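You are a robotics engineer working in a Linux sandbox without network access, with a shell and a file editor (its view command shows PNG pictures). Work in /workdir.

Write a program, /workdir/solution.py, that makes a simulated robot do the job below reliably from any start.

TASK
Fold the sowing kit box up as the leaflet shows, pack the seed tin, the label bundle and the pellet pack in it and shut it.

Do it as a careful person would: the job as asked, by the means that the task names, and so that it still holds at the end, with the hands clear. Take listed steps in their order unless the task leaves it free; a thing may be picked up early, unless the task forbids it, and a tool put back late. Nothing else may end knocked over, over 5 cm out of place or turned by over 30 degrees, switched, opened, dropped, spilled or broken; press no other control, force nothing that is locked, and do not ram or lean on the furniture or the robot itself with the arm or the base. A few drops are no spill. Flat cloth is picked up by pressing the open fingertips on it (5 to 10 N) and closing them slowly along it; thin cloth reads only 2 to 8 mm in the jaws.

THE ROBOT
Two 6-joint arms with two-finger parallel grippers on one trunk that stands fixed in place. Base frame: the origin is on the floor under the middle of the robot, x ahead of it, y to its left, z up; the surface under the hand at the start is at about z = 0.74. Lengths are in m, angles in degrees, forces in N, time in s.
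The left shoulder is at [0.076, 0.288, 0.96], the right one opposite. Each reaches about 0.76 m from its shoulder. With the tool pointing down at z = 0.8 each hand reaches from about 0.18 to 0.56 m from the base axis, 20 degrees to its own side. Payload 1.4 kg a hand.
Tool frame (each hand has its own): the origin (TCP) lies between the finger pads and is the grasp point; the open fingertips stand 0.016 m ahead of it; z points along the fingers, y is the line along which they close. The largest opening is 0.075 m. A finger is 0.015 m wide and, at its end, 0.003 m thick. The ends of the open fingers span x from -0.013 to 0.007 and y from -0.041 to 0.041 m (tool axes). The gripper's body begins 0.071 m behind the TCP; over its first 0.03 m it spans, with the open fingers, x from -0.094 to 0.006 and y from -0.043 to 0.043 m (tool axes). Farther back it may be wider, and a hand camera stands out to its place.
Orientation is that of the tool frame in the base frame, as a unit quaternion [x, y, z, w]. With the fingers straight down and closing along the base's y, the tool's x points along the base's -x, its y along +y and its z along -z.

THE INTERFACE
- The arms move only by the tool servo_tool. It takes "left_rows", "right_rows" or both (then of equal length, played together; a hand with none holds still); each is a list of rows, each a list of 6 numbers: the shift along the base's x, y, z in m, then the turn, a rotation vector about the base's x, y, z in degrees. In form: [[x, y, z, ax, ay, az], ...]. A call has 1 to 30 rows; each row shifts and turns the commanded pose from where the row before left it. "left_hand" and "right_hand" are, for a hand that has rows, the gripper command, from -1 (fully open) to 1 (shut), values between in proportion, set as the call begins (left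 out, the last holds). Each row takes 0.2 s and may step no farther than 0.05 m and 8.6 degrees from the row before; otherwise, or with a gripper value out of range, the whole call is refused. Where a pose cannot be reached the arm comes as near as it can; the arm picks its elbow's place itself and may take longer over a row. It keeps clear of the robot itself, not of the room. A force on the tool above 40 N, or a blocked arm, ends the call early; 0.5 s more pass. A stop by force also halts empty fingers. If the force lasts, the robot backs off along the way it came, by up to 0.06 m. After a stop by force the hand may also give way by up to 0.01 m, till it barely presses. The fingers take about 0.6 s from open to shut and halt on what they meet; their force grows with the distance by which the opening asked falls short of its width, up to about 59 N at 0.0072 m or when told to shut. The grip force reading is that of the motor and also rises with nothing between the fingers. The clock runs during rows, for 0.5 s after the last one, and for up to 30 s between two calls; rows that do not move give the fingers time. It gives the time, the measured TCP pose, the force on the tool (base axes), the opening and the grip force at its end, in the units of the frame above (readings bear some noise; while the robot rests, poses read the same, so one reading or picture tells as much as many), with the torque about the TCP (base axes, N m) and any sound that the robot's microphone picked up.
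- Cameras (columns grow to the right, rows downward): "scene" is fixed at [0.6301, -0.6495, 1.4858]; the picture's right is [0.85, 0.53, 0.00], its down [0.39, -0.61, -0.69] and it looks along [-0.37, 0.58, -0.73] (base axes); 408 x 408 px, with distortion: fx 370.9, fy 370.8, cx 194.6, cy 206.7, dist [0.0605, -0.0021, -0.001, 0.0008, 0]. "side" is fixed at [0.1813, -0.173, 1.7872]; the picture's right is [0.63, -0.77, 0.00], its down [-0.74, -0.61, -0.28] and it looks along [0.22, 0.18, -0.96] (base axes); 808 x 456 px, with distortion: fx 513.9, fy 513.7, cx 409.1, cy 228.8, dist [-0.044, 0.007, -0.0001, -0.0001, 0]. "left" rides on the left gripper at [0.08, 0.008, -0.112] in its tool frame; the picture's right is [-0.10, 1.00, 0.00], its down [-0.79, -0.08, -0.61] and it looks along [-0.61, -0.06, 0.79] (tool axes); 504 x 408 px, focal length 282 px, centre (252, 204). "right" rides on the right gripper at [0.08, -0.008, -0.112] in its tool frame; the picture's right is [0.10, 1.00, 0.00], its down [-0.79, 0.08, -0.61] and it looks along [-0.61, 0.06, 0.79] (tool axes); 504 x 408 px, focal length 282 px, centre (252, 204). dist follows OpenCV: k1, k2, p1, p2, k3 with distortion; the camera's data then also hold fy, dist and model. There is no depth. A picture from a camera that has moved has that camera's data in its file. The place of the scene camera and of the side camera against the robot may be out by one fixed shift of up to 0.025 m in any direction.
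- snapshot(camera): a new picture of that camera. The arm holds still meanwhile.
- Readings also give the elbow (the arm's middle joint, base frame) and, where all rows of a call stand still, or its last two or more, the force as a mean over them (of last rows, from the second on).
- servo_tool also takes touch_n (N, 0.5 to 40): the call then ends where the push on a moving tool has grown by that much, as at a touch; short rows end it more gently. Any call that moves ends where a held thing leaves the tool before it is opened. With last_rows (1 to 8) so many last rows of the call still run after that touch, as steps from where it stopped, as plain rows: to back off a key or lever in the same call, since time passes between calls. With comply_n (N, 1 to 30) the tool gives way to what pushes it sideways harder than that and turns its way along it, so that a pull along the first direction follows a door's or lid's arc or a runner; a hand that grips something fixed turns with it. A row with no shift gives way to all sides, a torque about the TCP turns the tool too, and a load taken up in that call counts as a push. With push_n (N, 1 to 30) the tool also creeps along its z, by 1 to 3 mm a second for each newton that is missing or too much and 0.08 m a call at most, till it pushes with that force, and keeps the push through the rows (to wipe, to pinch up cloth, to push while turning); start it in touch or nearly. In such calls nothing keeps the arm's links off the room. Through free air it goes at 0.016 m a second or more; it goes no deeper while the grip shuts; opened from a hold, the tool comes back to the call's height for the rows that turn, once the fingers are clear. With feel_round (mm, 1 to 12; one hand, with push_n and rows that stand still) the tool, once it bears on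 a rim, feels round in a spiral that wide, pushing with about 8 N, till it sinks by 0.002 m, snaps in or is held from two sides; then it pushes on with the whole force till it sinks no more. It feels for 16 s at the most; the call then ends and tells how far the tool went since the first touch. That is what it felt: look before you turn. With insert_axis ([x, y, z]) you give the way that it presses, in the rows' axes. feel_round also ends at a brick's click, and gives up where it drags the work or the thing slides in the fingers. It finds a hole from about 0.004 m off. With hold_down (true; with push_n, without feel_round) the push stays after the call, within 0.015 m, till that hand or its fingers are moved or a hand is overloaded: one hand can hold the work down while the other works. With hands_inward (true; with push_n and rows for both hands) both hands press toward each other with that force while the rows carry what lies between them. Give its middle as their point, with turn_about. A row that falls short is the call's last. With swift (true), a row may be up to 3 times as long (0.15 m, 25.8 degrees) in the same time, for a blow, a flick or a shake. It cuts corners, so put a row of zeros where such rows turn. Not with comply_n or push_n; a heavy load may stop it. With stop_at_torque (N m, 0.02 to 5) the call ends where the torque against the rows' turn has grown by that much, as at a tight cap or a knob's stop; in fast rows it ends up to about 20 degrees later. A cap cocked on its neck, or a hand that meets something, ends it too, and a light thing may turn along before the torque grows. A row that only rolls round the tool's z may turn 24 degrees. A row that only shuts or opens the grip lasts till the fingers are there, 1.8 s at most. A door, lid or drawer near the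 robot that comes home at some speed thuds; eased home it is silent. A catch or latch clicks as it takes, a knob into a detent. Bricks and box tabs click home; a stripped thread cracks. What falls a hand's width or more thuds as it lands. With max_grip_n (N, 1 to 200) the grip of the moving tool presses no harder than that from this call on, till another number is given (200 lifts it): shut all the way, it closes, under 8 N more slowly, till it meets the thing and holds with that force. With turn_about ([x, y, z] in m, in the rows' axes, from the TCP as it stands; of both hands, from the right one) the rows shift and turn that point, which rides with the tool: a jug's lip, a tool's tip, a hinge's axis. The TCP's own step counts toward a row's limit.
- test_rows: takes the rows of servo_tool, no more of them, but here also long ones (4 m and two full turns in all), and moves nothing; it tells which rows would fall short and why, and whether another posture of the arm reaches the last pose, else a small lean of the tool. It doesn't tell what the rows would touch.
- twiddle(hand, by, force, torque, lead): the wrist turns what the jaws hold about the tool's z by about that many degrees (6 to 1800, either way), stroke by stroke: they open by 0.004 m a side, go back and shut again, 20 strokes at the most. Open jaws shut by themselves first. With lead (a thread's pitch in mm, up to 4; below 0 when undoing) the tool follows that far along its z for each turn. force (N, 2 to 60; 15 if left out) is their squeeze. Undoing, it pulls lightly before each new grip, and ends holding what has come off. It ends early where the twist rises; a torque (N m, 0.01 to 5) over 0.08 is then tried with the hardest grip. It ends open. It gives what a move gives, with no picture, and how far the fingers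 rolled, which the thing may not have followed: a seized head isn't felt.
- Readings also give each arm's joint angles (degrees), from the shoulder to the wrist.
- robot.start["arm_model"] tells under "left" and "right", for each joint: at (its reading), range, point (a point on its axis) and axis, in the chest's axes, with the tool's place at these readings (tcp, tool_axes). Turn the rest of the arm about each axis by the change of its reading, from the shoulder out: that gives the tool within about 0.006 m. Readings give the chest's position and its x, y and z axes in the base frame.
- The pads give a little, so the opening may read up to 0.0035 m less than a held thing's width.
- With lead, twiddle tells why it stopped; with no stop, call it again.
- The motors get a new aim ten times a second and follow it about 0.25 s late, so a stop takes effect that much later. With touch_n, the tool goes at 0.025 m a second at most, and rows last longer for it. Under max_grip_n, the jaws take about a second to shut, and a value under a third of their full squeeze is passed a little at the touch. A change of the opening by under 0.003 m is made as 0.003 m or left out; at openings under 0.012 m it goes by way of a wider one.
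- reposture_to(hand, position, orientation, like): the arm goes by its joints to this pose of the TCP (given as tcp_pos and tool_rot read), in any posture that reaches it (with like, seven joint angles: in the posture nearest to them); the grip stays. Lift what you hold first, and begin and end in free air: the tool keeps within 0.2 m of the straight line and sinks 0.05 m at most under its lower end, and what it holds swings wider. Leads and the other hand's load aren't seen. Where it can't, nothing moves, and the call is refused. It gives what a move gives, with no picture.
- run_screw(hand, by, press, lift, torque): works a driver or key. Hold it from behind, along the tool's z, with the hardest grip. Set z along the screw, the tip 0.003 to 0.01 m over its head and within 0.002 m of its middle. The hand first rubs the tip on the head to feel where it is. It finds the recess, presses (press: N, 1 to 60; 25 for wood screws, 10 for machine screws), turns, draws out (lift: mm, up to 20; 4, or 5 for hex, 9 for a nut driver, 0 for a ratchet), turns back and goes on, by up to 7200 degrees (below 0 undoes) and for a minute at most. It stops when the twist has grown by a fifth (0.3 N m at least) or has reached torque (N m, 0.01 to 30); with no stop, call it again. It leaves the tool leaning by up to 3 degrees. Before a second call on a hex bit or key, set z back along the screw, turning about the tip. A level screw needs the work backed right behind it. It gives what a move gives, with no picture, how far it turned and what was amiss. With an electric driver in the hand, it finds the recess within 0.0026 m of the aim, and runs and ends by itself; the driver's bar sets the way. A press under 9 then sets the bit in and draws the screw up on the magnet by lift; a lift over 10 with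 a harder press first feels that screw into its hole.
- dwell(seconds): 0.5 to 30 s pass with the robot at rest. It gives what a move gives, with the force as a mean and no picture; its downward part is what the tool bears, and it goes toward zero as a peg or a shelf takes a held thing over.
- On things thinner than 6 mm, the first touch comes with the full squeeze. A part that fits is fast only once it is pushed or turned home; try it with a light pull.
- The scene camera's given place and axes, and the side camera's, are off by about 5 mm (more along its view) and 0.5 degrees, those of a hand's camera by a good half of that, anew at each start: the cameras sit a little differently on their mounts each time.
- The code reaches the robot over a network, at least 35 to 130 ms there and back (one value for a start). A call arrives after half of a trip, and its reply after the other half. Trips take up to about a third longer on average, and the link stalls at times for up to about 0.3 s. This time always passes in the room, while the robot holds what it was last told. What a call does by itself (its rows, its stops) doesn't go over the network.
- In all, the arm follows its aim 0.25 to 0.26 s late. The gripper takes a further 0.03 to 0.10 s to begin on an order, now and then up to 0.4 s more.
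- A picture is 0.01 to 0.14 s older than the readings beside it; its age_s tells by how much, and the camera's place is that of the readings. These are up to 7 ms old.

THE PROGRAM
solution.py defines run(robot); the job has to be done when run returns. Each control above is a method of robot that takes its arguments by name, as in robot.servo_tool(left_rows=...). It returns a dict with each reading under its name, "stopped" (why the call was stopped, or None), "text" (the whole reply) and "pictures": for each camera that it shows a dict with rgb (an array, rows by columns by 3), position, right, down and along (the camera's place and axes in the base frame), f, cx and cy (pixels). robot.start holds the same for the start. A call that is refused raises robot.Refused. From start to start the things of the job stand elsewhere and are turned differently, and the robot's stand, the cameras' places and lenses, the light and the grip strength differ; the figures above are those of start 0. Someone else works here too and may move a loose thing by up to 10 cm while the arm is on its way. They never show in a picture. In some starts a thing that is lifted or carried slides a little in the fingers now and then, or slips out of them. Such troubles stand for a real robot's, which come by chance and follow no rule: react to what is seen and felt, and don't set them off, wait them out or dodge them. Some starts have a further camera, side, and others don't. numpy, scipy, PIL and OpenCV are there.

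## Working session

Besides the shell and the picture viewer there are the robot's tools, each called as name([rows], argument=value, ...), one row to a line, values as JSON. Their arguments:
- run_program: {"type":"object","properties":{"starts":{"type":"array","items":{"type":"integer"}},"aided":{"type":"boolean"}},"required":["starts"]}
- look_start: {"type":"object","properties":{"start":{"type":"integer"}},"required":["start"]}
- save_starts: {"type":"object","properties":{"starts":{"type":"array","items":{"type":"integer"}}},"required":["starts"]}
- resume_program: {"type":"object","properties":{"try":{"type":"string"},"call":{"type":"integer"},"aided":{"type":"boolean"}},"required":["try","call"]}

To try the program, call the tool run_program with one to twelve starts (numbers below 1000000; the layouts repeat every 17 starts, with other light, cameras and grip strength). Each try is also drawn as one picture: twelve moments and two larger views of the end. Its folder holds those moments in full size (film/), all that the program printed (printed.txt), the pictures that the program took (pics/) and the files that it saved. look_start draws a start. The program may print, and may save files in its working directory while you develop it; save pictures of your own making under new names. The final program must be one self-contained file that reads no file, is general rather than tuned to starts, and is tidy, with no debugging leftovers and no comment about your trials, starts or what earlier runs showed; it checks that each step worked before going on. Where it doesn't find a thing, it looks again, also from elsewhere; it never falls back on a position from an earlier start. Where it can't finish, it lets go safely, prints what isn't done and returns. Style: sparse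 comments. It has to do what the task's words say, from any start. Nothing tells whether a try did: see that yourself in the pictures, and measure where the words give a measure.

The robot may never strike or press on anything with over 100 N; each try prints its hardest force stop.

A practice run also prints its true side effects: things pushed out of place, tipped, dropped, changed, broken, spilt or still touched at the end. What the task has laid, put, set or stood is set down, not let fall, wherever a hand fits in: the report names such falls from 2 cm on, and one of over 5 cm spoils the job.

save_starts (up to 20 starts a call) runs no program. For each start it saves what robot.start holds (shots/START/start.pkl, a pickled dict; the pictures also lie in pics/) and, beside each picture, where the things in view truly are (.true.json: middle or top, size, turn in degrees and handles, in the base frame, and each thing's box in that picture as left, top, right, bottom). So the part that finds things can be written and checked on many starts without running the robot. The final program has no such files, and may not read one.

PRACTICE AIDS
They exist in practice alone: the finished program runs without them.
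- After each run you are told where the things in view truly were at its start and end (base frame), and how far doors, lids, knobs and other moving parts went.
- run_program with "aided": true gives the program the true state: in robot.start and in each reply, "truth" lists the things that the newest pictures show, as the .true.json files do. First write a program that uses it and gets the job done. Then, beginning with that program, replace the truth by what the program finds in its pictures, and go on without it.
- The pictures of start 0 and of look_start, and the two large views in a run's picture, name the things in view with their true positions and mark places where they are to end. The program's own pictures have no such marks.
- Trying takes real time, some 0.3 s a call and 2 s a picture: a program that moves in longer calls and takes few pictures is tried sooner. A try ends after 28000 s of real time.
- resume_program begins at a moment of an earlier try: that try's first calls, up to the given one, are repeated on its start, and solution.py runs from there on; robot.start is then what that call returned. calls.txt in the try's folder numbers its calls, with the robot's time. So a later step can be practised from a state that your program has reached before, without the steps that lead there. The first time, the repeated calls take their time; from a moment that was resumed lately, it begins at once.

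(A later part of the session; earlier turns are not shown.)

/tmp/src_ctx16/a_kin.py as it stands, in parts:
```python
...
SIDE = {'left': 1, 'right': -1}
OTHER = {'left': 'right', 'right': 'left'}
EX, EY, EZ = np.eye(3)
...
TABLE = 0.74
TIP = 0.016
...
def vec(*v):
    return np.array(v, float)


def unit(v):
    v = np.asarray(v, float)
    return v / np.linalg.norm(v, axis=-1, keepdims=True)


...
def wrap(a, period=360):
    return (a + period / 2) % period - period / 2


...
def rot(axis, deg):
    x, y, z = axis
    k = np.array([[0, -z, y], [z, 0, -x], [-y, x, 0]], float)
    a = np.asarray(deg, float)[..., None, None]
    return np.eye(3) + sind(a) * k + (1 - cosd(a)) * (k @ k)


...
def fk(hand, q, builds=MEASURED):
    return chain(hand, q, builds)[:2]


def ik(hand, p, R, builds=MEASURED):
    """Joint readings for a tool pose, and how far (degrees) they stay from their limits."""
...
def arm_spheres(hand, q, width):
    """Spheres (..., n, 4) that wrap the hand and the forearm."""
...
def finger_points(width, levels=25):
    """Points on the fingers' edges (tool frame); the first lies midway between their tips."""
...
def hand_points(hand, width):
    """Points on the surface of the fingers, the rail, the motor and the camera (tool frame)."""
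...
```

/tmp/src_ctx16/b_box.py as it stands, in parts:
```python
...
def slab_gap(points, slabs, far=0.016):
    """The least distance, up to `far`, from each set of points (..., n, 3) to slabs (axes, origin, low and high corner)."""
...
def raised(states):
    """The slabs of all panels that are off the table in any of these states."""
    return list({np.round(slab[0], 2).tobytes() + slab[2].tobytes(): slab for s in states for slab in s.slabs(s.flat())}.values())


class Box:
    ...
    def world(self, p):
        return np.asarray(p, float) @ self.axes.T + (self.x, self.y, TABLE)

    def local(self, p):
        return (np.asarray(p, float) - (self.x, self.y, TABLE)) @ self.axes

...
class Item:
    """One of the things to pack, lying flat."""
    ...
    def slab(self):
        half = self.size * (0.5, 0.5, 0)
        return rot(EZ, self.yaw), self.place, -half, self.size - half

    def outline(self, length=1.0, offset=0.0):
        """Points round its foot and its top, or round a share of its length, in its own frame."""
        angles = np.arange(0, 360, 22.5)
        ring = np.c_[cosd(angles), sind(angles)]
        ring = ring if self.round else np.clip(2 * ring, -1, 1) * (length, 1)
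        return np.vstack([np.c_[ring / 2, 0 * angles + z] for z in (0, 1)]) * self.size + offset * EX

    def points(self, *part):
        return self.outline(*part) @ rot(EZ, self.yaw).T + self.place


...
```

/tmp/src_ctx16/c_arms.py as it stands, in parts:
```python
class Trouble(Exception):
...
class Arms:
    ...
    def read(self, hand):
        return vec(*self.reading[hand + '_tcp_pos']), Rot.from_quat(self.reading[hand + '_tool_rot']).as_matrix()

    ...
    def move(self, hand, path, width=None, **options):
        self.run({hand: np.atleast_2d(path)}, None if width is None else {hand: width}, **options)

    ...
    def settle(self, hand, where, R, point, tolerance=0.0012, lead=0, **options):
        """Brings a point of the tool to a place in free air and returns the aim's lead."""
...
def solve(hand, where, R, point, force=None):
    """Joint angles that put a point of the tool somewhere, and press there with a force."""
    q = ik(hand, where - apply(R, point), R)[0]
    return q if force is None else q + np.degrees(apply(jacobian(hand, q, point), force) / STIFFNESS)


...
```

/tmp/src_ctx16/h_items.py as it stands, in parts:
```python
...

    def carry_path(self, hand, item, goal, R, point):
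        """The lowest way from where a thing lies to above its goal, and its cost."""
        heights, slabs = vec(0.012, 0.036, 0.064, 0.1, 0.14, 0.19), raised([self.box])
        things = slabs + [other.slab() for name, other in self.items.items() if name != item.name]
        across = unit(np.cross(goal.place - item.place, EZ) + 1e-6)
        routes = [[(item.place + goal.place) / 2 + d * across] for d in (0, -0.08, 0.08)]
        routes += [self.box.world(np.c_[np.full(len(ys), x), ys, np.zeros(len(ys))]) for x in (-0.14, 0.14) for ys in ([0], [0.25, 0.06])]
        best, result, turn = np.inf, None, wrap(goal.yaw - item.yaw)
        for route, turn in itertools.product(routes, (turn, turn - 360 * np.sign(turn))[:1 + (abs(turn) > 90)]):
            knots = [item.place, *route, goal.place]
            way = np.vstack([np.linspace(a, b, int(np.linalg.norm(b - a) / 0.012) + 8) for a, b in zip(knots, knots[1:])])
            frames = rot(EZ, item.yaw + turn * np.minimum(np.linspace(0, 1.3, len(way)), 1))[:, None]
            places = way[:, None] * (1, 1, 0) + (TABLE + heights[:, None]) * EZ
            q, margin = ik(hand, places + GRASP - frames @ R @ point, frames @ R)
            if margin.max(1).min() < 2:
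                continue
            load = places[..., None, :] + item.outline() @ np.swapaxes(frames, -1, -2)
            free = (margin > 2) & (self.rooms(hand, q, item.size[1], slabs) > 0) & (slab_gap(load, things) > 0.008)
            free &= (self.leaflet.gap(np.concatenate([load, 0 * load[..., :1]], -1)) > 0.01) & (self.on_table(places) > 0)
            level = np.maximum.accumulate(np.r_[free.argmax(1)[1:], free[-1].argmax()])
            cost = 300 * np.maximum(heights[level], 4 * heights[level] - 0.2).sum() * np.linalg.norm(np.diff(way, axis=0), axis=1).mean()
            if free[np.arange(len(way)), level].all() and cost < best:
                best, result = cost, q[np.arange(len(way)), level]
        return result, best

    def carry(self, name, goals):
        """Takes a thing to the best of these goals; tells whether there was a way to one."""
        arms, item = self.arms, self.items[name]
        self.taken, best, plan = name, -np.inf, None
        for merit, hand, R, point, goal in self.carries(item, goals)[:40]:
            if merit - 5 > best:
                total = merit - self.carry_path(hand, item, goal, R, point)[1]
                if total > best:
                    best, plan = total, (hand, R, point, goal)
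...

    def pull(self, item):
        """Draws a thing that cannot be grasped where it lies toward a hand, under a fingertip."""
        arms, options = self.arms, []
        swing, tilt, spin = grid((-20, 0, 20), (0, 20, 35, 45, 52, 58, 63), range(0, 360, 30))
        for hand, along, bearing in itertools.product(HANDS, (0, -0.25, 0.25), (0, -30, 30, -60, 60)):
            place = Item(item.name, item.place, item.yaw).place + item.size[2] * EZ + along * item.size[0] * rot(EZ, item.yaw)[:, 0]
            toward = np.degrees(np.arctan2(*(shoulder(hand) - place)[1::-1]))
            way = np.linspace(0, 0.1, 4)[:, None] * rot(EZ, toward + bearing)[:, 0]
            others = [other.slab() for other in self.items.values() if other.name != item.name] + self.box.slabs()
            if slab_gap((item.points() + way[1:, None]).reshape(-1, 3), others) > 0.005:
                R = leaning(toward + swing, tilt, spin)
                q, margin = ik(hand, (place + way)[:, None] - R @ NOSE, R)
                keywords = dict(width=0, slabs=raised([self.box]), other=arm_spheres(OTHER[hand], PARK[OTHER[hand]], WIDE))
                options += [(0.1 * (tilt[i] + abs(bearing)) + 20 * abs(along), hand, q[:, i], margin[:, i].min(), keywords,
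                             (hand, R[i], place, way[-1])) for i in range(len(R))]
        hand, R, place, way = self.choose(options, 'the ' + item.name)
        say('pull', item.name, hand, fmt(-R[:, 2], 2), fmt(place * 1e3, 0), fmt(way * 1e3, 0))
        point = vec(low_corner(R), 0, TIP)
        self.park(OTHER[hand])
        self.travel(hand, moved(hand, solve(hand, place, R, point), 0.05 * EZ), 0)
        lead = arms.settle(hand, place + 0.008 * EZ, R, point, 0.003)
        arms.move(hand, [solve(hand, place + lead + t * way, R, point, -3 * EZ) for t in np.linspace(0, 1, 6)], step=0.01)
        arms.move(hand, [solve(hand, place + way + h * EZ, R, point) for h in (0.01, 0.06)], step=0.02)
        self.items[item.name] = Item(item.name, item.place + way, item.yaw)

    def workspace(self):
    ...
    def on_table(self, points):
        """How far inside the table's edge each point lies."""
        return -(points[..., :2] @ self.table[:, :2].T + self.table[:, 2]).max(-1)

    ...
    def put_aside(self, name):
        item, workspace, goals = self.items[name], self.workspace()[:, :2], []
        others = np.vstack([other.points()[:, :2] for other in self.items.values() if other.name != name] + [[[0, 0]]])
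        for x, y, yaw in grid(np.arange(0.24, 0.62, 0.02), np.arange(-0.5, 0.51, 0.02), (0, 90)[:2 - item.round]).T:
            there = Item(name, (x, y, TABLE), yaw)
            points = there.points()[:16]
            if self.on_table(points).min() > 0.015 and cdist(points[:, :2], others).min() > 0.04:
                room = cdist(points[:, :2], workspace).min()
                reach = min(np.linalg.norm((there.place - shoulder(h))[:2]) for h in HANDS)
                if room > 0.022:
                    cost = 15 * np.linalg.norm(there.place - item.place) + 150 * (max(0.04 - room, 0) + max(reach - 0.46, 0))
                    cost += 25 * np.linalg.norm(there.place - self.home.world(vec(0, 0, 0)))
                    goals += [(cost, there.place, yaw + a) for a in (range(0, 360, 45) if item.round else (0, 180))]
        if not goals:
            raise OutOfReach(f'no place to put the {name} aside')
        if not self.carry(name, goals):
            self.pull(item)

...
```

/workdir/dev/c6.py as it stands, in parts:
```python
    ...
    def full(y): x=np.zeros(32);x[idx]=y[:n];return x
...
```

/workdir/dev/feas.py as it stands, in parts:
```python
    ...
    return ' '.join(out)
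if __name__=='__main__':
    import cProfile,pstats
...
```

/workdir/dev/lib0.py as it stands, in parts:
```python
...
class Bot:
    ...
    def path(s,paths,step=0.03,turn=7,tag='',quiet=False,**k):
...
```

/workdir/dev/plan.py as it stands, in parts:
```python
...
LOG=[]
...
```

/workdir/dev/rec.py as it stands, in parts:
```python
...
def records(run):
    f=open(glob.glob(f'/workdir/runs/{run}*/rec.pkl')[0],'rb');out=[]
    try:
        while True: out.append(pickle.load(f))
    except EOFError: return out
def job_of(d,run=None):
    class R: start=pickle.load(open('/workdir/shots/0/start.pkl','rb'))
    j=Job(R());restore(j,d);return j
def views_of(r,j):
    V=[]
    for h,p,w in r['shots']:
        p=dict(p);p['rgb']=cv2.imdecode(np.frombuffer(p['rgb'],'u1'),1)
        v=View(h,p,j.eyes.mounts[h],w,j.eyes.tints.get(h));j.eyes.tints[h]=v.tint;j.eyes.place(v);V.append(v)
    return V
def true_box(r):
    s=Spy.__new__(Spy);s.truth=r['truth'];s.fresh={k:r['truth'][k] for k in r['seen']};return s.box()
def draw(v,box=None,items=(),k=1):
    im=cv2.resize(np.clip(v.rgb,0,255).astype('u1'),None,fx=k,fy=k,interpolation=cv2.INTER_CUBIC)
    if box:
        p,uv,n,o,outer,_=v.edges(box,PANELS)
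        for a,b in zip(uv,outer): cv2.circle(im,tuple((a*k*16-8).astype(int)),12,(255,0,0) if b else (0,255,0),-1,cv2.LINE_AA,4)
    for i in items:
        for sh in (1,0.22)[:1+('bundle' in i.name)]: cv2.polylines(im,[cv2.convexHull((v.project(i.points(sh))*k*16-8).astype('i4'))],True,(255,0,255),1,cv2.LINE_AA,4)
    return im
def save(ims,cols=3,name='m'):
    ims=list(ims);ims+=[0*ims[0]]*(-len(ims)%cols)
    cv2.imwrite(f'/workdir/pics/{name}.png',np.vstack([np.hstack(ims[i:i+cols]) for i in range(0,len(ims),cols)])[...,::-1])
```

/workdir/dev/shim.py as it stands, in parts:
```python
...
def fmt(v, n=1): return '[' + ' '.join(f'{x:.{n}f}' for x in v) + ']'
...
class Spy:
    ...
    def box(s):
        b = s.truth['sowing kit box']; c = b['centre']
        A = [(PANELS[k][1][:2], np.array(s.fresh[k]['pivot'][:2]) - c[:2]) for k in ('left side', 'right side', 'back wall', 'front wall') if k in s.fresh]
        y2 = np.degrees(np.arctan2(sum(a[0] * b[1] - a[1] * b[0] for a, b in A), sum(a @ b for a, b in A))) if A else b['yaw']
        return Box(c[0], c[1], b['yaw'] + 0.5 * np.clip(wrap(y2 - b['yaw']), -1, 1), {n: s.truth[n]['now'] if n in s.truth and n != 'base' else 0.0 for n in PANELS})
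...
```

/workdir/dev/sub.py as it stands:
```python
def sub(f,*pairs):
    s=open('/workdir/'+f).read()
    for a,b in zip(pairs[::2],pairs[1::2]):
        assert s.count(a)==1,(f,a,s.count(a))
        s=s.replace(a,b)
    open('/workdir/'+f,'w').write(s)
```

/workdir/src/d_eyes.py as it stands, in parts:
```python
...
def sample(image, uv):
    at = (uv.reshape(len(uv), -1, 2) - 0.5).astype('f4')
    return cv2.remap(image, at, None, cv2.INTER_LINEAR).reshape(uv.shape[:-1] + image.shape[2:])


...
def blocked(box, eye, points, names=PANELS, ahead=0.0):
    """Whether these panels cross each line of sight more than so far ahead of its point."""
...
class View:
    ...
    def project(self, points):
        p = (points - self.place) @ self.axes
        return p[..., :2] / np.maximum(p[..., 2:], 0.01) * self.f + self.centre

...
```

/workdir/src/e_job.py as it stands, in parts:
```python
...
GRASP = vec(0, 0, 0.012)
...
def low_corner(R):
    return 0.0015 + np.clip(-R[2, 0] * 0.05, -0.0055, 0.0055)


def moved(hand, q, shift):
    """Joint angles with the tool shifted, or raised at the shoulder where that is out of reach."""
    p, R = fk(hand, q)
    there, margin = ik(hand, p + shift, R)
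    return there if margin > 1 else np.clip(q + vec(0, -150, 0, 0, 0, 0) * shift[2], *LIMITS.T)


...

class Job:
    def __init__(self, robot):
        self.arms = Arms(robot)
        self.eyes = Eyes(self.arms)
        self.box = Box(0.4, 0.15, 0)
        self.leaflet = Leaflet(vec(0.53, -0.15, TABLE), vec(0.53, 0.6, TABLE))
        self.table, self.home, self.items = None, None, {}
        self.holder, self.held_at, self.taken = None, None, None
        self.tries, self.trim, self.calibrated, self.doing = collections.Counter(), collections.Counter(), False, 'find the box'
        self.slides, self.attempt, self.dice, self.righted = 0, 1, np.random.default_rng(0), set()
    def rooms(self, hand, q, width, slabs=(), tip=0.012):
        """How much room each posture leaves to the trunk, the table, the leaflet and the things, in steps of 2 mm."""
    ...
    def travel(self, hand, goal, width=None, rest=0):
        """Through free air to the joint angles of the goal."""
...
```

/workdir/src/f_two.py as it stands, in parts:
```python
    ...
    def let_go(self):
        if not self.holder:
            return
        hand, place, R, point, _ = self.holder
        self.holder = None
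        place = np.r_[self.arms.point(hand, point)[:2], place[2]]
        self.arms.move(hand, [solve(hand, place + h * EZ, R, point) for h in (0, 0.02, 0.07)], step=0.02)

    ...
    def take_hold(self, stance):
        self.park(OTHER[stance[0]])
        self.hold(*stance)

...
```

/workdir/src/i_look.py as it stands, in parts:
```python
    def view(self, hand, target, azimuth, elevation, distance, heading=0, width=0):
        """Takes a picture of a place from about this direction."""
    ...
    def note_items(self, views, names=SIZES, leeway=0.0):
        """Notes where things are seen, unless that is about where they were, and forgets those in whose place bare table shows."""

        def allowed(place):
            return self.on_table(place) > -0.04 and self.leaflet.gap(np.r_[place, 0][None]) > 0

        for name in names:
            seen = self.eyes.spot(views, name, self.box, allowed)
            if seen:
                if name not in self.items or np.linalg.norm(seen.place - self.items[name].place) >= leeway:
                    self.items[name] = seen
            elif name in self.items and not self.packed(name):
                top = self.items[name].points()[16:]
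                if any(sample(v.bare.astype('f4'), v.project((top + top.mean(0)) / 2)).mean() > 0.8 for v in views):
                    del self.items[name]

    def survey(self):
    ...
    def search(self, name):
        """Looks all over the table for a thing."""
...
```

```bash
cd /workdir && awk '/STEP pack the label bundle 1/{p=1} /STEP slide the box within reach 3/{p=0} p' runs/085_start33/out.txt | cut -c1-200; ls runs/085_start33 runs/085_start33/film; grep -n "" runs/085_start33/printed.txt | head -20
```

```text
STEP pack the label bundle 1
carry label bundle 3.2 right [-0.00 -0.00 1.00] to [391 28 743] 179
#775 L[26 -323 243] w0 f[1 0 0] 
#776 R[43 375 81] w55 f[1 0 -0] 
#777 R[43 375 81] w55 f[-0 1 0] 
HOVER #778 t1366 cpu0.1 box 387 60 179.0 err 0.6 1.8 -0.2 FW=90 WT=80 IW=99 BW=45(-6) L=0(+7) LF=56 LS=92?(+2) LFE=90? LBE=99 LLW=103 RS=92?(-3) RFE=90 RBE=98 RLW=103 ed tin[5 1] bundle[1 -2]0 t pack[
#779 R[44 376 27] w55 f[0 0 -1] 
#780 R[44 376 27] w55 f[-1 -1 0] 
#781 R[44 377 27] w55 f[-2 1 -0] 
#782 R[43 378 4] w55 f[0 -1 -0] 
#783 R[43 379 3] w55 f[1 0 0] 
#784 R[44 379 2] w20 f[0 -1 0] 
#785 R[44 379 2] w20 f[-0 0 0] 
  held 20.2
#786 R[140 234 101] w20 f[-1 -2 0] BW=47 L=1 LF=66 RBE=97 box 394 81 175.9
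#787 R[118 236 101] w20 f[-2 -2 0] BW=50 LF=68 LBE=98 box 486 234 171.0
#788 R[102 225 103] w20 f[3 3 -1] LF=63 box 494 254 178.8
#789 R[103 226 101] w20 f[1 1 -0] 
#790 R[102 227 101] w20 f[0 1 -0] 
#791 R[102 228 102] w20 f[4 3 -0] LF=62
#792 R[100 299 17] w20 f[-1 -1 -1] BW=24 L=-3 LF=64 box 494 325 179.1 tilt2
#793 R[101 301 14] w20 f[-2 -1 0] BW=22 box 494 326 179.1 tilt2
#794 R[100 301 12] w20 f[1 1 -4]  box 494 327 179.1 tilt2
#795 R[101 306 14] w29 f[-1 -0 0] BW=20 LF=63 box 494 332 179.3
#796 R[101 306 14] w29 f[-1 -1 -1] 
#797 R[104 306 87] w29 f[-1 -1 -0] BW=26 LF=59
#798 R[164 472 295] w0 f[0 0 -0]  box 494 332 179.2
#800 L[170 219 301] w0 f[-1 0 -0]  box 494 332 179.1
   surprise left side 93 56 -31
   surprise left lid wing 102 124 474
LOOK #801 t1408 cpu2.0 box 498 252 -166.3 err 3.8 -80.0 14.6 FW=90 WT=80 IW=99 BW=26(+13) L=-3(+10) LF=59(-2) LS=92(-44) LFE=90 LBE=98 LLW=103(+43) RS=92(-3) RFE=90 RBE=97 RLW=103 t pack[8 -3]0
runs/085_start33:
calls.txt
film
film.png
out.txt
pics
printed.txt
rec.pkl
solution.py
states.pkl

runs/085_start33/film:
00_0s.png
01_65s.png
02_102s.png
03_167s.png
04_278s.png
05_427s.png
06_592s.png
07_814s.png
08_1009s.png
09_1245s.png
10_1462s.png
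11_1763s.png
```

```bash
cd /workdir && sed -n '/^def hand_points/,/^def /p;/^def arm_spheres/,/^def /p;/^def trunk_gap/,/^def /p' src/a_kin.py; cat dev/pk.py | head -50
```

```text
def arm_spheres(hand, q, width):
    """Spheres (..., n, 4) that wrap the hand and the forearm."""
    p, R, joints, axes = chain(hand, q)
    s = hand_spheres(hand, width)
    t = vec(0, 0.2, 0.4, 0.6, 0.8, 1)[:, None]
    centres = np.concatenate([p[..., None, :] + s[:, :3] @ np.swapaxes(R, -1, -2),
                              joints[..., 4:5, :] + 0.068 * axes[..., 4:5, :],
                              joints[..., 3:4, :] * (1 - t) + joints[..., 2:3, :] * t], -2)
    radii = np.r_[s[:, 3], 0.043, 0.05, [0.04] * 5]
    return np.concatenate([centres, np.broadcast_to(radii[:, None], centres.shape[:-1] + (1,))], -1)


def sphere_gap(a, b):
def trunk_gap(spheres):
    s = spheres[..., :-3, :]
    front = np.where(s[..., 2] - s[..., 3] < 0.87, 0.16, 0.125)
    return (s[..., 0] - s[..., 3] - front).min(-1)


def finger_points(width, levels=25):
def hand_points(hand, width):
    """Points on the surface of the fingers, the rail, the motor and the camera (tool frame)."""
    rows = list(finger_points(width, 11)[1:])
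    rows += itertools.product(np.linspace(-0.08, 0.008, 6), np.linspace(-0.048, 0.048, 7), (-0.062, -0.088))
    rows += itertools.product((-0.094,), (-0.018, 0, 0.018), (-0.075, -0.093, -0.112))
    eye = vec(0.088, 0.008 * SIDE[hand], -0.122)
    rows += [eye + rot(EY, -38) @ d for d in itertools.product((-0.021, 0, 0.021), (-0.021, 0.021), (-0.012, 0.012))]
    rows += [(x, 0, -0.125) for x in (0.01, 0.03, 0.05)]
    return np.array(rows)
import sys;sys.path.insert(0,'/workdir/dev')
from rec import *
for run,box in (('078',None),('077_start8',None),('077_start16',None)):
    r=[x for x in records(run) if x['kind']=='look' and 'pack' not in x['doing']][-1]
    j=job_of(r['after']); j.box=true_box(r).bent({'back wall':39,'lid':0,'lid flap':60})
    if '16' in run: j.box=Box(0.385,0.06,180,j.box.angles)
    def park(h): raise Planned
    j.park=park
    cp=j.carry_path; P=[]
    def spy(hand,item,goal,R,point):
        q,c=cp(hand,item,goal,R,point); P.append((c,goal,q,hand)); return q,c
    j.carry_path=spy
    for n in SIZES:
        LOG.clear();P.clear();t=time.time()
        try: j.pack(n)
        except Planned: pass
        except Trouble as e: LOG.append(str(e))
        print(run,n,fmt(j.items[n].place*1e3,0),LOG,len(P),sum(np.isfinite(p[0]) for p in P),'%.1fs'%(time.time()-t))
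        m=re.search(r'to \[(.*)\] (-?\d+)',LOG[-1])
        if m:
            g=vec(*map(float,m[1].split()))/1e3; j.items[n]=Item(n,g,float(m[2])); print('    local',fmt(j.box.local(g)*1e3,0),'cost',round(min(p[0] for p in P),1),'top',fmt([fk(p[3],p[2])[0][:,2].max()-TABLE for p in sorted(P,key=lambda p:p[0])[:1]],3))
```

View /workdir/runs/085_start33/film/09_1245s.png

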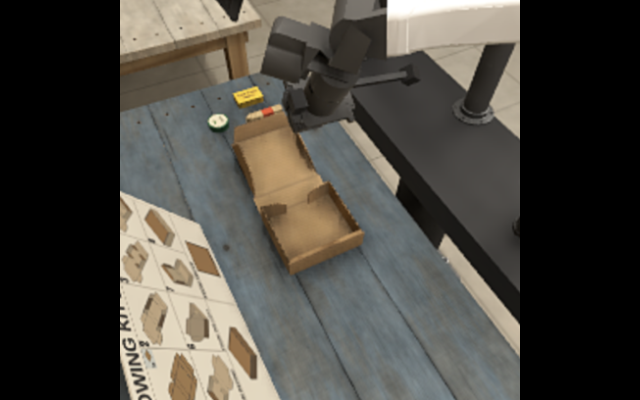

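```bash
cd /workdir && cat > dev/cp.py <<'E'
import sys;sys.path.insert(0,'/workdir/dev')
from rec import *
def dense(hand,w):
    rows=list(finger_points(w,25))+list(itertools.product(np.linspace(-0.08,0.008,18),np.linspace(-0.048,0.048,19),np.linspace(-0.062,-0.088,6)))
    eye=vec(0.088,0.008*SIDE[hand],-0.122)
    rows+=[eye+rot(EY,-38)@d for d in itertools.product(np.linspace(-.021,.021,9),np.linspace(-.021,.021,9),(-0.012,0,0.012))]
    return np.array(rows)
def check(run,pattern,show=False):
  R_=records(run)
  for i,r in enumerate(R_):
    if r['kind']=='hover' and re.search(pattern,r['doing']):
        prev=R_[i-1]; j=job_of(prev['after']); T=true_box(prev); name=r['name']
        def park(h): raise Planned
        j.park=park; cp=j.carry_path; P=[]
        def spy(hand,item,goal,R,point):
            q,c=cp(hand,item,goal,R,point); P.append((c,goal,q,hand,R)); return q,c
        j.carry_path=spy; LOG.clear(); t=time.time()
        try: (j.pack if 'pack the' in r['doing'] else j.put_aside)(name)
        except Planned: pass
        except Trouble as e: print(run,r['doing'],e); continue
        m=re.search(r'(left|right) (\[.*?\]) to \[(.*)\] (-?\d+)',LOG[-1])
        if not m: print(run,r['doing'],LOG); continue
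        it=j.items[name]
        c,goal,q,hand,R=min([p for p in P if p[2] is not None and p[3]==m[1] and fmt(-(rot(EZ,it.yaw)@p[4])[:,2],2)==m[2] and fmt(p[1].place*1e3,0)=='['+m[3]+']' and round(p[1].yaw)==int(m[4])],key=lambda p:p[0])
        p,A=fk(hand,q); D=dense(hand,it.size[1])
        g=slab_gap(p[:,None]+D@np.swapaxes(A,-1,-2),raised([T]),0.03); ge=slab_gap(p[:,None]+D@np.swapaxes(A,-1,-2),raised([j.box]),0.03)
        print(run,r['doing'],LOG[-1][6+len(name):],'cost %.1f top %.0f  gap true %.0f est %.0f  (%.1fs)'%(c,(p[:,2].max()-TABLE)*1e3,g.min()*1e3,ge.min()*1e3,time.time()-t),flush=True)
        if show:
            for k in range(0,len(q),2): print('   ',fmt(j.box.local(p[k])*1e3,0),round(g[k]*1e3),round(ge[k]*1e3))
if __name__=='__main__':
    for run in sys.argv[2:]: check(run,sys.argv[1],len(sys.argv)==3)
E
export OMP_NUM_THREADS=1 OPENBLAS_NUM_THREADS=1; python dev/cp.py 'pack the label' 085_start33; python dev/cp.py 'pack the' 085_start27 085_start28 085_start31 085_start33 081_start4 081_start5 081_start6
```

```text
085_start33 pack the label bundle  3.2 right [-0.00 -0.00 1.00] to [391 28 743] 179 cost 23.2 top 120  gap true 3 est 6  (0.3s)
    [41 381 32] 30 30
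    [51 368 32] 30 30
    [61 354 32] 30 30
    [71 341 32] 30 30
    [81 328 32] 30 30
    [91 315 32] 30 30
    [101 302 32] 30 30
    [111 289 56] 26 25
    [121 276 56] 13 12
    [131 263 120] 8 11
    [141 250 120] 3 6
    [141 241 120] 4 6
    [141 224 120] 3 6
    [141 207 120] 3 6
    [141 190 120] 3 6
    [141 172 120] 3 6
    [141 155 120] 4 6
    [141 138 120] 17 18
    [141 120 120] 24 27
    [141 103 120] 30 30
    [141 86 120] 30 30
    [141 69 120] 30 30
    [141 60 120] 30 30
    [126 57 120] 30 30
    [110 54 120] 30 30
    [95 51 120] 30 30
    [80 48 120] 30 30
    [65 45 120] 30 30
    [49 42 120] 30 30
    [34 39 120] 30 30
    [19 36 120] 30 30
    [4 33 120] 30 30
085_start27 pack the seed tin  27.8 right [-0.50 -0.03 0.87] to [458 -74 743] -1 cost 2.4 top 84  gap true 8 est 8  (0.3s)
085_start27 pack the label bundle  -24.4 left [-0.46 0.58 0.67] to [428 -17 743] 180 cost 21.0 top 158  gap true 0 est 0  (0.1s)
085_start27 pack the pellet pack  32.0 right [-0.00 -0.00 1.00] to [393 -72 743] 90 cost 2.9 top 84  gap true 9 est 11  (0.1s)
085_start28 pack the seed tin  34.0 right [-0.00 -0.00 1.00] to [387 -52 743] 341 cost 3.1 top 84  gap true 2 est 2  (0.3s)
085_start28 pack the label bundle  30.6 right [-0.00 -0.00 1.00] to [422 -8 743] 1 cost 3.3 top 84  gap true 7 est 8  (0.1s)
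085_start28 pack the pellet pack  30.1 right [-0.00 -0.00 1.00] to [446 -53 743] 91 cost 3.0 top 84  gap true 9 est 10  (0.1s)
085_start31 pack the seed tin  21.3 left [0.07 -0.25 0.97] to [340 -68 743] 301 cost 8.6 top 85  gap true 7 est 6  (3.2s)
085_start31 pack the label bundle  19.2 left [-0.00 -0.00 1.00] to [382 -22 743] 1 cost 3.2 top 84  gap true 4 est 3  (0.1s)
085_start31 pack the pellet pack  30.2 right [-0.00 -0.00 1.00] to [400 -68 743] 271 cost 2.8 top 84  gap true 1 est 3  (0.1s)
085_start33 pack the seed tin  0.9 right [-0.35 -0.35 0.87] to [423 73 743] 380 cost 30.0 top 160  gap true 4 est 4  (3.7s)
085_start33 pack the label bundle  3.2 right [-0.00 -0.00 1.00] to [391 28 743] 179 cost 23.2 top 120  gap true 3 est 6  (0.3s)
085_start33 pack the pellet pack  11.5 right [-0.26 -0.00 0.97] to [360 84 743] 455 cost 19.7 top 121  gap true 3 est 5  (0.2s)
081_start4 pack the seed tin  24.7 right [-0.61 -0.20 0.77] to [400 -48 743] 340 cost 3.2 top 83  gap true 12 est 12  (0.2s)
081_start4 pack the label bundle  31.1 right [-0.00 -0.00 1.00] to [364 -1 743] 0 cost 3.4 top 84  gap true 3 est 6  (0.1s)
081_start4 pack the pellet pack  34.1 right [-0.00 -0.00 1.00] to [337 -47 743] 90 cost 2.8 top 84  gap true 16 est 15  (0.1s)
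081_start5 pack the seed tin  33.6 right [-0.00 -0.00 1.00] to [339 -44 743] 2 cost 2.9 top 84  gap true 12 est 11  (0.3s)
081_start5 pack the seed tin  33.6 right [-0.00 -0.00 1.00] to [340 -43 743] 2 cost 2.9 top 84  gap true 7 est 8  (0.3s)
081_start5 pack the label bundle  30.1 right [-0.26 0.00 0.97] to [373 7 743] 2 cost 3.7 top 85  gap true 9 est 10  (0.1s)
081_start5 pack the pellet pack  31.6 right [-0.00 -0.00 1.00] to [399 -44 743] 92 cost 2.9 top 84  gap true 16 est 14  (0.1s)
081_start6 pack the seed tin  3.4 right [-0.70 -0.26 0.67] to [404 -45 743] 319 cost 4.2 top 82  gap true 13 est 11  (0.3s)
081_start6 pack the seed tin  27.5 right [-0.47 -0.18 0.87] to [404 -44 743] 319 cost 2.3 top 84  gap true 8 est 8  (0.2s)
081_start6 pack the label bundle  17.4 right [-0.50 0.00 0.87] to [369 12 743] -1 cost 3.9 top 84  gap true 16 est 16  (0.1s)
081_start6 pack the pellet pack  32.2 right [-0.00 -0.00 1.00] to [339 -45 743] 89 cost 2.9 top 84  gap true 7 est 8  (0.1s)
```

```bash
cd /workdir && sed -n '/^def hand_spheres/,/^def arm_sph/p' src/a_kin.py; cat > /tmp/q.py <<'E'
import sys;sys.path.insert(0,'/workdir/dev')
from rec import *
R=records('085_start30')
for r in R[:1]+R[-7:]:
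    t=r['truth']['label bundle']; e=r['after']['items'].get('label bundle')
    print(r['kind'],r['n'],t['centre'],t['yaw'],t.get('tilt'),t['size'],e and (fmt(e[0]*1e3,0),round(e[1])))
r=R[-1];j=job_of(r['after']);V=views_of(r,j)
r0=R[0];j0=job_of(r0['after']);V0=views_of(r0,j0)
save([draw(v,None,j.items.values()) for v in V]+[draw(V0[5],None,j0.items.values())])
E
python /tmp/q.py
```

```text
def hand_spheres(hand, width):
    rows = [(-0.044, 0, -0.10, 0.032), (-0.044, 0, -0.135, 0.032), (-0.044, 0, -0.166, 0.035),
            (-0.078, 0, -0.092, 0.022), (0.085, 0.008 * SIDE[hand], -0.118, 0.026), (0.03, 0, -0.125, 0.012)]
    for s in (-1, 1):
        y = s * width / 2
        rows += [(0.001, y + s * 0.002, 0.010, 0.007), (-0.005, y + s * 0.005, -0.008, 0.013),
                 (-0.008, y + s * 0.012, -0.038, 0.018), (-0.035, y + s * 0.012, -0.042, 0.02),
                 (-0.015, s * 0.03, -0.072, 0.022), (-0.06, s * 0.03, -0.072, 0.022)]
    return np.array(rows)


def arm_spheres(hand, q, width):
survey 22 [0.753, -0.137, 0.749] -131.0 0 [0.1, 0.02, 0.018] ('[753 -138 740]', 228)
hover 777 [0.753, -0.137, 0.749] -131.0 0 [0.1, 0.02, 0.018] ('[753 -138 740]', 228)
look 796 [0.753, -0.137, 0.749] -131.0 0 [0.1, 0.02, 0.018] ('[753 -138 740]', 228)
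look 811 [0.753, -0.137, 0.749] -131.0 0 [0.1, 0.02, 0.018] ('[753 -138 740]', 228)
look 820 [0.747, -0.138, 0.749] -130.0 0 [0.1, 0.02, 0.018] ('[734 -128 740]', 241)
look 830 [0.747, -0.138, 0.749] -130.0 0 [0.1, 0.02, 0.018] ('[739 -130 740]', 233)
look 839 [0.748, -0.139, 0.749] -130.0 0 [0.1, 0.02, 0.018] ('[736 -129 740]', 236)
look 849 [0.748, -0.139, 0.749] -130.0 0 [0.1, 0.02, 0.018] ('[738 -130 740]', 238)
```

View /workdir/pics/m.png

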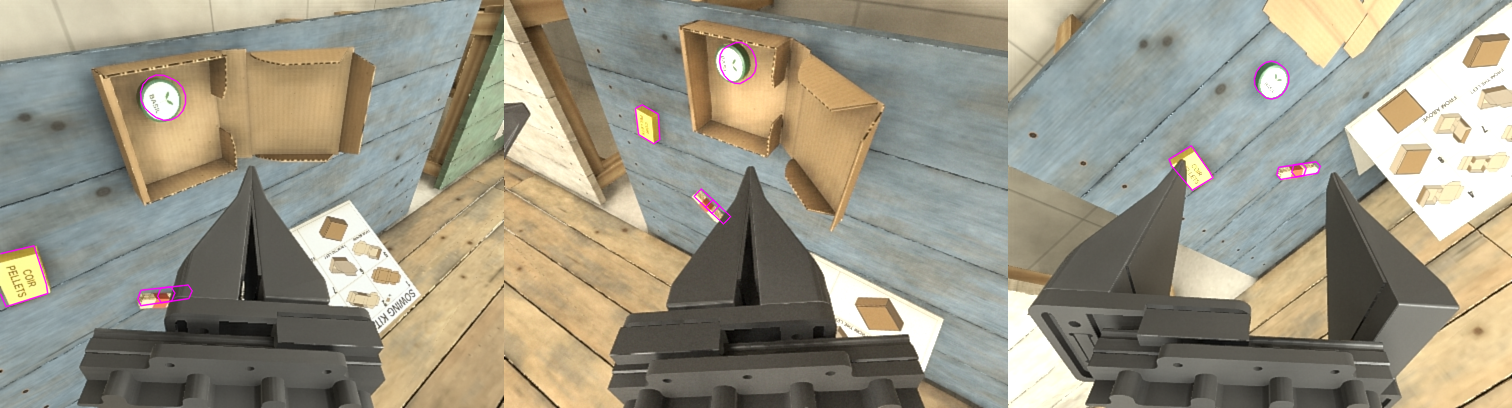

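```bash
cd /workdir && python - <<'E'
import sys;sys.path.insert(0,'/workdir/dev')
from sub import sub
s=open('src/h_items.py').read()
a=s.index('    def carry_path(');b=s.index('    def carry(self')
s=s[:a]+'''    def carry_path(self, hand, item, goal, R, point):
        """A low way from where a thing lies to above its goal that keeps the hand well clear of the box, and its cost."""
        heights, slabs = vec(0.012, 0.036, 0.064, 0.085, 0.11, 0.14, 0.19), raised([self.box])
        things = slabs + [other.slab() for name, other in self.items.items() if name != item.name]
        across = unit(np.cross(goal.place - item.place, EZ) + 1e-6)
        routes = [[(item.place + goal.place) / 2 + d * across] for d in (0, -0.08, 0.08)]
        routes += [self.box.world(np.c_[np.full(len(ys), x), ys, np.zeros(len(ys))]) for x in (-0.2, -0.15, 0.15, 0.2) for ys in ([0], [0.3, 0.04])]
        body = hand_points(hand, round(item.size[1], 3))
        best, result, turn = np.inf, None, wrap(goal.yaw - item.yaw)
        for route, turn in itertools.product(routes, (turn, turn - 360 * np.sign(turn))[:1 + (abs(turn) > 90)]):
            knots = [item.place, *route, goal.place]
            way = np.vstack([np.linspace(a, b, int(np.linalg.norm(b - a) / 0.012) + 8) for a, b in zip(knots, knots[1:])])
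            frames = rot(EZ, item.yaw + turn * np.minimum(np.linspace(0, 1.3, len(way)), 1))[:, None]
            tools = way[:, None] * (1, 1, 0) + (TABLE + heights[:, None]) * EZ + GRASP - frames @ R @ point
            q, margin = ik(hand, tools, frames @ R)
            stride = np.linalg.norm(np.diff(way, axis=0), axis=1).mean()
            if margin.max(1).min() < 2 or 11 * stride * len(way) > best:
                continue
            load = (tools - GRASP + frames @ R @ point)[..., None, :] + item.outline() @ np.swapaxes(frames, -1, -2)
            free = (margin > 2) & (self.rooms(hand, q, item.size[1], slabs) > 0) & (slab_gap(load, things) > 0.008)
            free &= (self.leaflet.gap(np.concatenate([load, 0 * load[..., :1]], -1)) > 0.01) & (self.on_table(load.mean(-2)) > 0)
            wrist = arm_spheres(hand, q, item.size[1])[..., [1, 2, 18, 19, 20], :3]
            gap = np.minimum(slab_gap(tools[..., None, :] + body @ np.swapaxes(frames @ R, -1, -2), slabs, 0.022), slab_gap(wrist, slabs, 0.06) - 0.038)
            costs = np.where(free, 300 * np.maximum(heights, 4 * heights - 0.2) + 500 * (1 - gap / 0.022) ** 3, np.inf) * stride
            levels, cost = cheapest_climb(np.maximum(costs, np.r_[costs[1:], costs[-1:]]))
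            if cost < best:
                best, result = cost, q[np.arange(len(way)), levels]
        return result, best

'''+s[b:]
open('src/h_items.py','w').write(s)
sub('src/e_job.py','''class Job:
''','''def cheapest_climb(costs):
    """The cheapest way through rows of costs that never goes to a lower column: its columns and its cost."""
    totals = list(itertools.accumulate(costs, lambda before, row: np.minimum.accumulate(before) + row))
    columns = [costs.shape[1] - 1]
    for total in totals[::-1]:
        columns.append(np.argmin(total[:columns[-1] + 1]))
    return columns[:0:-1], totals[-1].min()


class Job:
''')
sub('src/h_items.py','''    def pull(self, item):
        """Draws a thing that cannot be grasped where it lies toward a hand, under a fingertip."""
        arms, options = self.arms, []
''','''    def inspect(self, name):
        """Looks at a thing from near by."""
        place = self.items[name].place
        hand = 'left' if place[1] > 0 else 'right'
        self.park(OTHER[hand])
        self.note_items([self.view(hand, place, 180, 50, 0.32)], [name])
        if name not in self.items:
            raise Trouble(f'the {name} is gone')
        return self.items[name]

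    def pull(self, name):
        """Draws a thing that cannot be grasped where it lies toward a hand, under a fingertip."""
        arms, item, options = self.arms, self.inspect(name), []
''','''            place = Item(item.name, item.place, item.yaw).place + item.size[2] * EZ''','''            place = item.place + item.size[2] * EZ''',
'''        point = vec(low_corner(R), 0, TIP)
        self.park(OTHER[hand])
        self.travel(hand, moved(hand, solve(hand, place, R, point), 0.05 * EZ), 0)
        lead = arms.settle(hand, place + 0.008 * EZ, R, point, 0.003)
        arms.move(hand, [solve(hand, place + lead + t * way, R, point, -3 * EZ) for t in np.linspace(0, 1, 6)], step=0.01)
        arms.move(hand, [solve(hand, place + way + h * EZ, R, point) for h in (0.01, 0.06)], step=0.02)
        self.items[item.name] = Item(item.name, item.place + way, item.yaw)
''','''        point = vec(low_corner(R), 0, TIP)
        self.take_hold((hand, place - 0.03 * way, R, point, 4))
        arms.move(hand, [solve(hand, self.holder[1] + t * way, R, point, 15 * way - 4 * EZ) for t in np.linspace(0, 1, 6)], step=0.008)
        self.let_go()
        self.items[name] = Item(name, item.place + way, item.yaw)
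        self.inspect(name)
''','self.pull(item)','self.pull(name)')
sub('src/i_look.py','''and forgets those in whose place bare table shows.''','''and forgets those whose place shows bare.''',
'''            elif name in self.items and not self.packed(name):
                top = self.items[name].points()[16:]
                if any(sample(v.bare.astype('f4'), v.project((top + top.mean(0)) / 2)).mean() > 0.8 for v in views):
                    del self.items[name]
''','''            elif name in self.items:
                top, packed = self.items[name].points()[16:], self.packed(name)
                top = (top + top.mean(0)) / 2
                shown = [sample((v.brown if packed else v.bare).astype('f4'), v.project(top)) * ~blocked(self.box, v.place, top) for v in views]
                if np.mean(shown, axis=1).max() > 0.8:
                    del self.items[name]
''')
E
export OMP_NUM_THREADS=1 OPENBLAS_NUM_THREADS=1;  python dev/cp.py 'pack the' 085_start27 085_start28 085_start31 085_start33 > /tmp/a.txt 2>&1 & python dev/cp.py 'the' 081_start4 081_start5 081_start6 081_start2; wait; cat /tmp/a.txt
```

```text
081_start4 put the label bundle aside  27.0 right [-0.23 0.11 0.97] to [460 -280 740] 180 cost 0.5 top 33  gap true 30 est 30  (0.7s)
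081_start4 put the pellet pack aside  23.7 right [-0.00 -0.00 1.00] to [340 -320 740] 90 cost 2.1 top 56  gap true 30 est 30  (0.6s)
081_start4 pack the seed tin  24.2 right [-0.61 -0.20 0.77] to [400 -48 743] 340 cost 3.8 top 83  gap true 16 est 16  (0.2s)
081_start4 pack the label bundle  29.9 right [-0.00 -0.00 1.00] to [364 -1 743] 0 cost 4.6 top 84  gap true 16 est 15  (0.1s)
081_start4 pack the pellet pack  33.5 right [-0.00 -0.00 1.00] to [337 -47 743] 90 cost 3.5 top 84  gap true 16 est 15  (0.1s)
081_start5 put the seed tin aside  22.6 right [-0.20 -0.17 0.97] to [420 -300 740] 0 cost 1.1 top 33  gap true 30 est 30  (0.5s)
081_start5 put the label bundle aside  22.9 right [-0.24 -0.11 0.97] to [540 -280 740] 0 cost 0.5 top 33  gap true 30 est 30  (0.9s)
081_start5 put the pellet pack aside  28.3 right [-0.00 -0.00 1.00] to [320 -300 740] 90 cost 0.6 top 32  gap true 30 est 30  (0.7s)
081_start5 pack the seed tin  32.7 right [-0.00 -0.00 1.00] to [339 -44 743] 2 cost 3.8 top 84  gap true 16 est 16  (0.3s)
081_start5 pack the seed tin  32.6 right [-0.00 -0.00 1.00] to [340 -43 743] 2 cost 3.8 top 84  gap true 16 est 16  (0.3s)
081_start5 pack the label bundle  29.4 right [-0.26 0.00 0.97] to [373 7 743] 2 cost 4.3 top 85  gap true 17 est 17  (0.1s)
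081_start5 pack the pellet pack  31.1 right [-0.00 -0.00 1.00] to [399 -44 743] 92 cost 3.4 top 84  gap true 17 est 16  (0.1s)
081_start6 put the pellet pack aside  28.6 right [-0.00 -0.00 1.00] to [420 -300 740] 180 cost 0.6 top 32  gap true 30 est 30  (0.8s)
081_start6 pack the seed tin  2.1 right [-0.70 -0.26 0.67] to [404 -45 743] 319 cost 5.5 top 82  gap true 16 est 16  (0.2s)
081_start6 pack the seed tin  26.9 right [-0.47 -0.18 0.87] to [404 -44 743] 319 cost 2.9 top 84  gap true 16 est 17  (0.1s)
081_start6 pack the label bundle  17.1 right [-0.50 0.00 0.87] to [369 12 743] -1 cost 4.2 top 84  gap true 16 est 16  (0.1s)
081_start6 pack the pellet pack  31.7 right [-0.00 -0.00 1.00] to [339 -45 743] 89 cost 3.4 top 84  gap true 16 est 17  (0.1s)
081_start2 put the seed tin aside  27.6 right [-0.00 -0.00 1.00] to [440 -300 740] 0 cost 0.9 top 32  gap true 30 est 30  (0.5s)
081_start2 put the label bundle aside  26.9 right [-0.00 -0.00 1.00] to [320 -280 740] 0 cost 1.0 top 32  gap true 30 est 30  (0.7s)
081_start2 put the pellet pack aside  17.0 right [-0.06 -0.25 0.97] to [560 -300 740] 0 cost 1.1 top 33  gap true 30 est 30  (0.8s)
081_start2 pack the seed tin  31.7 right [-0.00 -0.00 1.00] to [350 -51 743] -2 cost 4.5 top 84  gap true 16 est 14  (0.3s)
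081_start2 pack the label bundle  17.5 right [-0.00 -0.00 1.00] to [382 -7 743] -1 cost 4.5 top 84  gap true 16 est 14  (0.1s)
081_start2 pack the pellet pack  25.7 right [-0.26 -0.00 0.97] to [410 -54 743] 89 cost 3.7 top 85  gap true 15 est 14  (0.1s)
085_start27 pack the seed tin  27.1 right [-0.50 -0.03 0.87] to [458 -74 743] -1 cost 3.1 top 84  gap true 16 est 16  (0.2s)
085_start27 pack the label bundle  -31.5 left [-0.46 0.58 0.67] to [428 -17 743] 180 cost 28.0 top 158  gap true 9 est 10  (0.4s)
085_start27 pack the pellet pack  31.3 right [-0.00 -0.00 1.00] to [393 -72 743] 90 cost 3.5 top 84  gap true 16 est 16  (0.1s)
085_start28 pack the seed tin  32.7 right [-0.00 -0.00 1.00] to [387 -52 743] 341 cost 4.5 top 84  gap true 16 est 16  (0.3s)
085_start28 pack the label bundle  29.6 right [-0.00 -0.00 1.00] to [422 -8 743] 1 cost 4.3 top 84  gap true 16 est 15  (0.1s)
085_start28 pack the pellet pack  29.6 right [-0.00 -0.00 1.00] to [446 -53 743] 91 cost 3.5 top 84  gap true 16 est 16  (0.1s)
085_start31 pack the seed tin  5.5 left [-0.00 -0.00 1.00] to [340 -68 743] 41 cost 31.0 top 160  gap true 11 est 12  (11.8s)
085_start31 pack the label bundle  16.1 left [-0.00 -0.00 1.00] to [382 -22 743] 1 cost 6.3 top 105  gap true 16 est 17  (0.1s)
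085_start31 pack the pellet pack  29.5 right [-0.00 -0.00 1.00] to [400 -68 743] 271 cost 3.4 top 84  gap true 16 est 16  (0.1s)
085_start33 pack the seed tin  5.8 right [-0.00 -0.00 1.00] to [351 73 743] 400 cost 31.3 top 130  gap true 14 est 16  (11.0s)
085_start33 pack the label bundle  -14.2 right [-0.26 0.00 0.97] to [386 28 743] 179 cost 41.9 top 211  gap true 14 est 17  (1.2s)
085_start33 pack the pellet pack  14.3 right [-0.26 -0.00 0.97] to [360 84 743] 455 cost 16.9 top 85  gap true 3 est 4  (0.7s)
```

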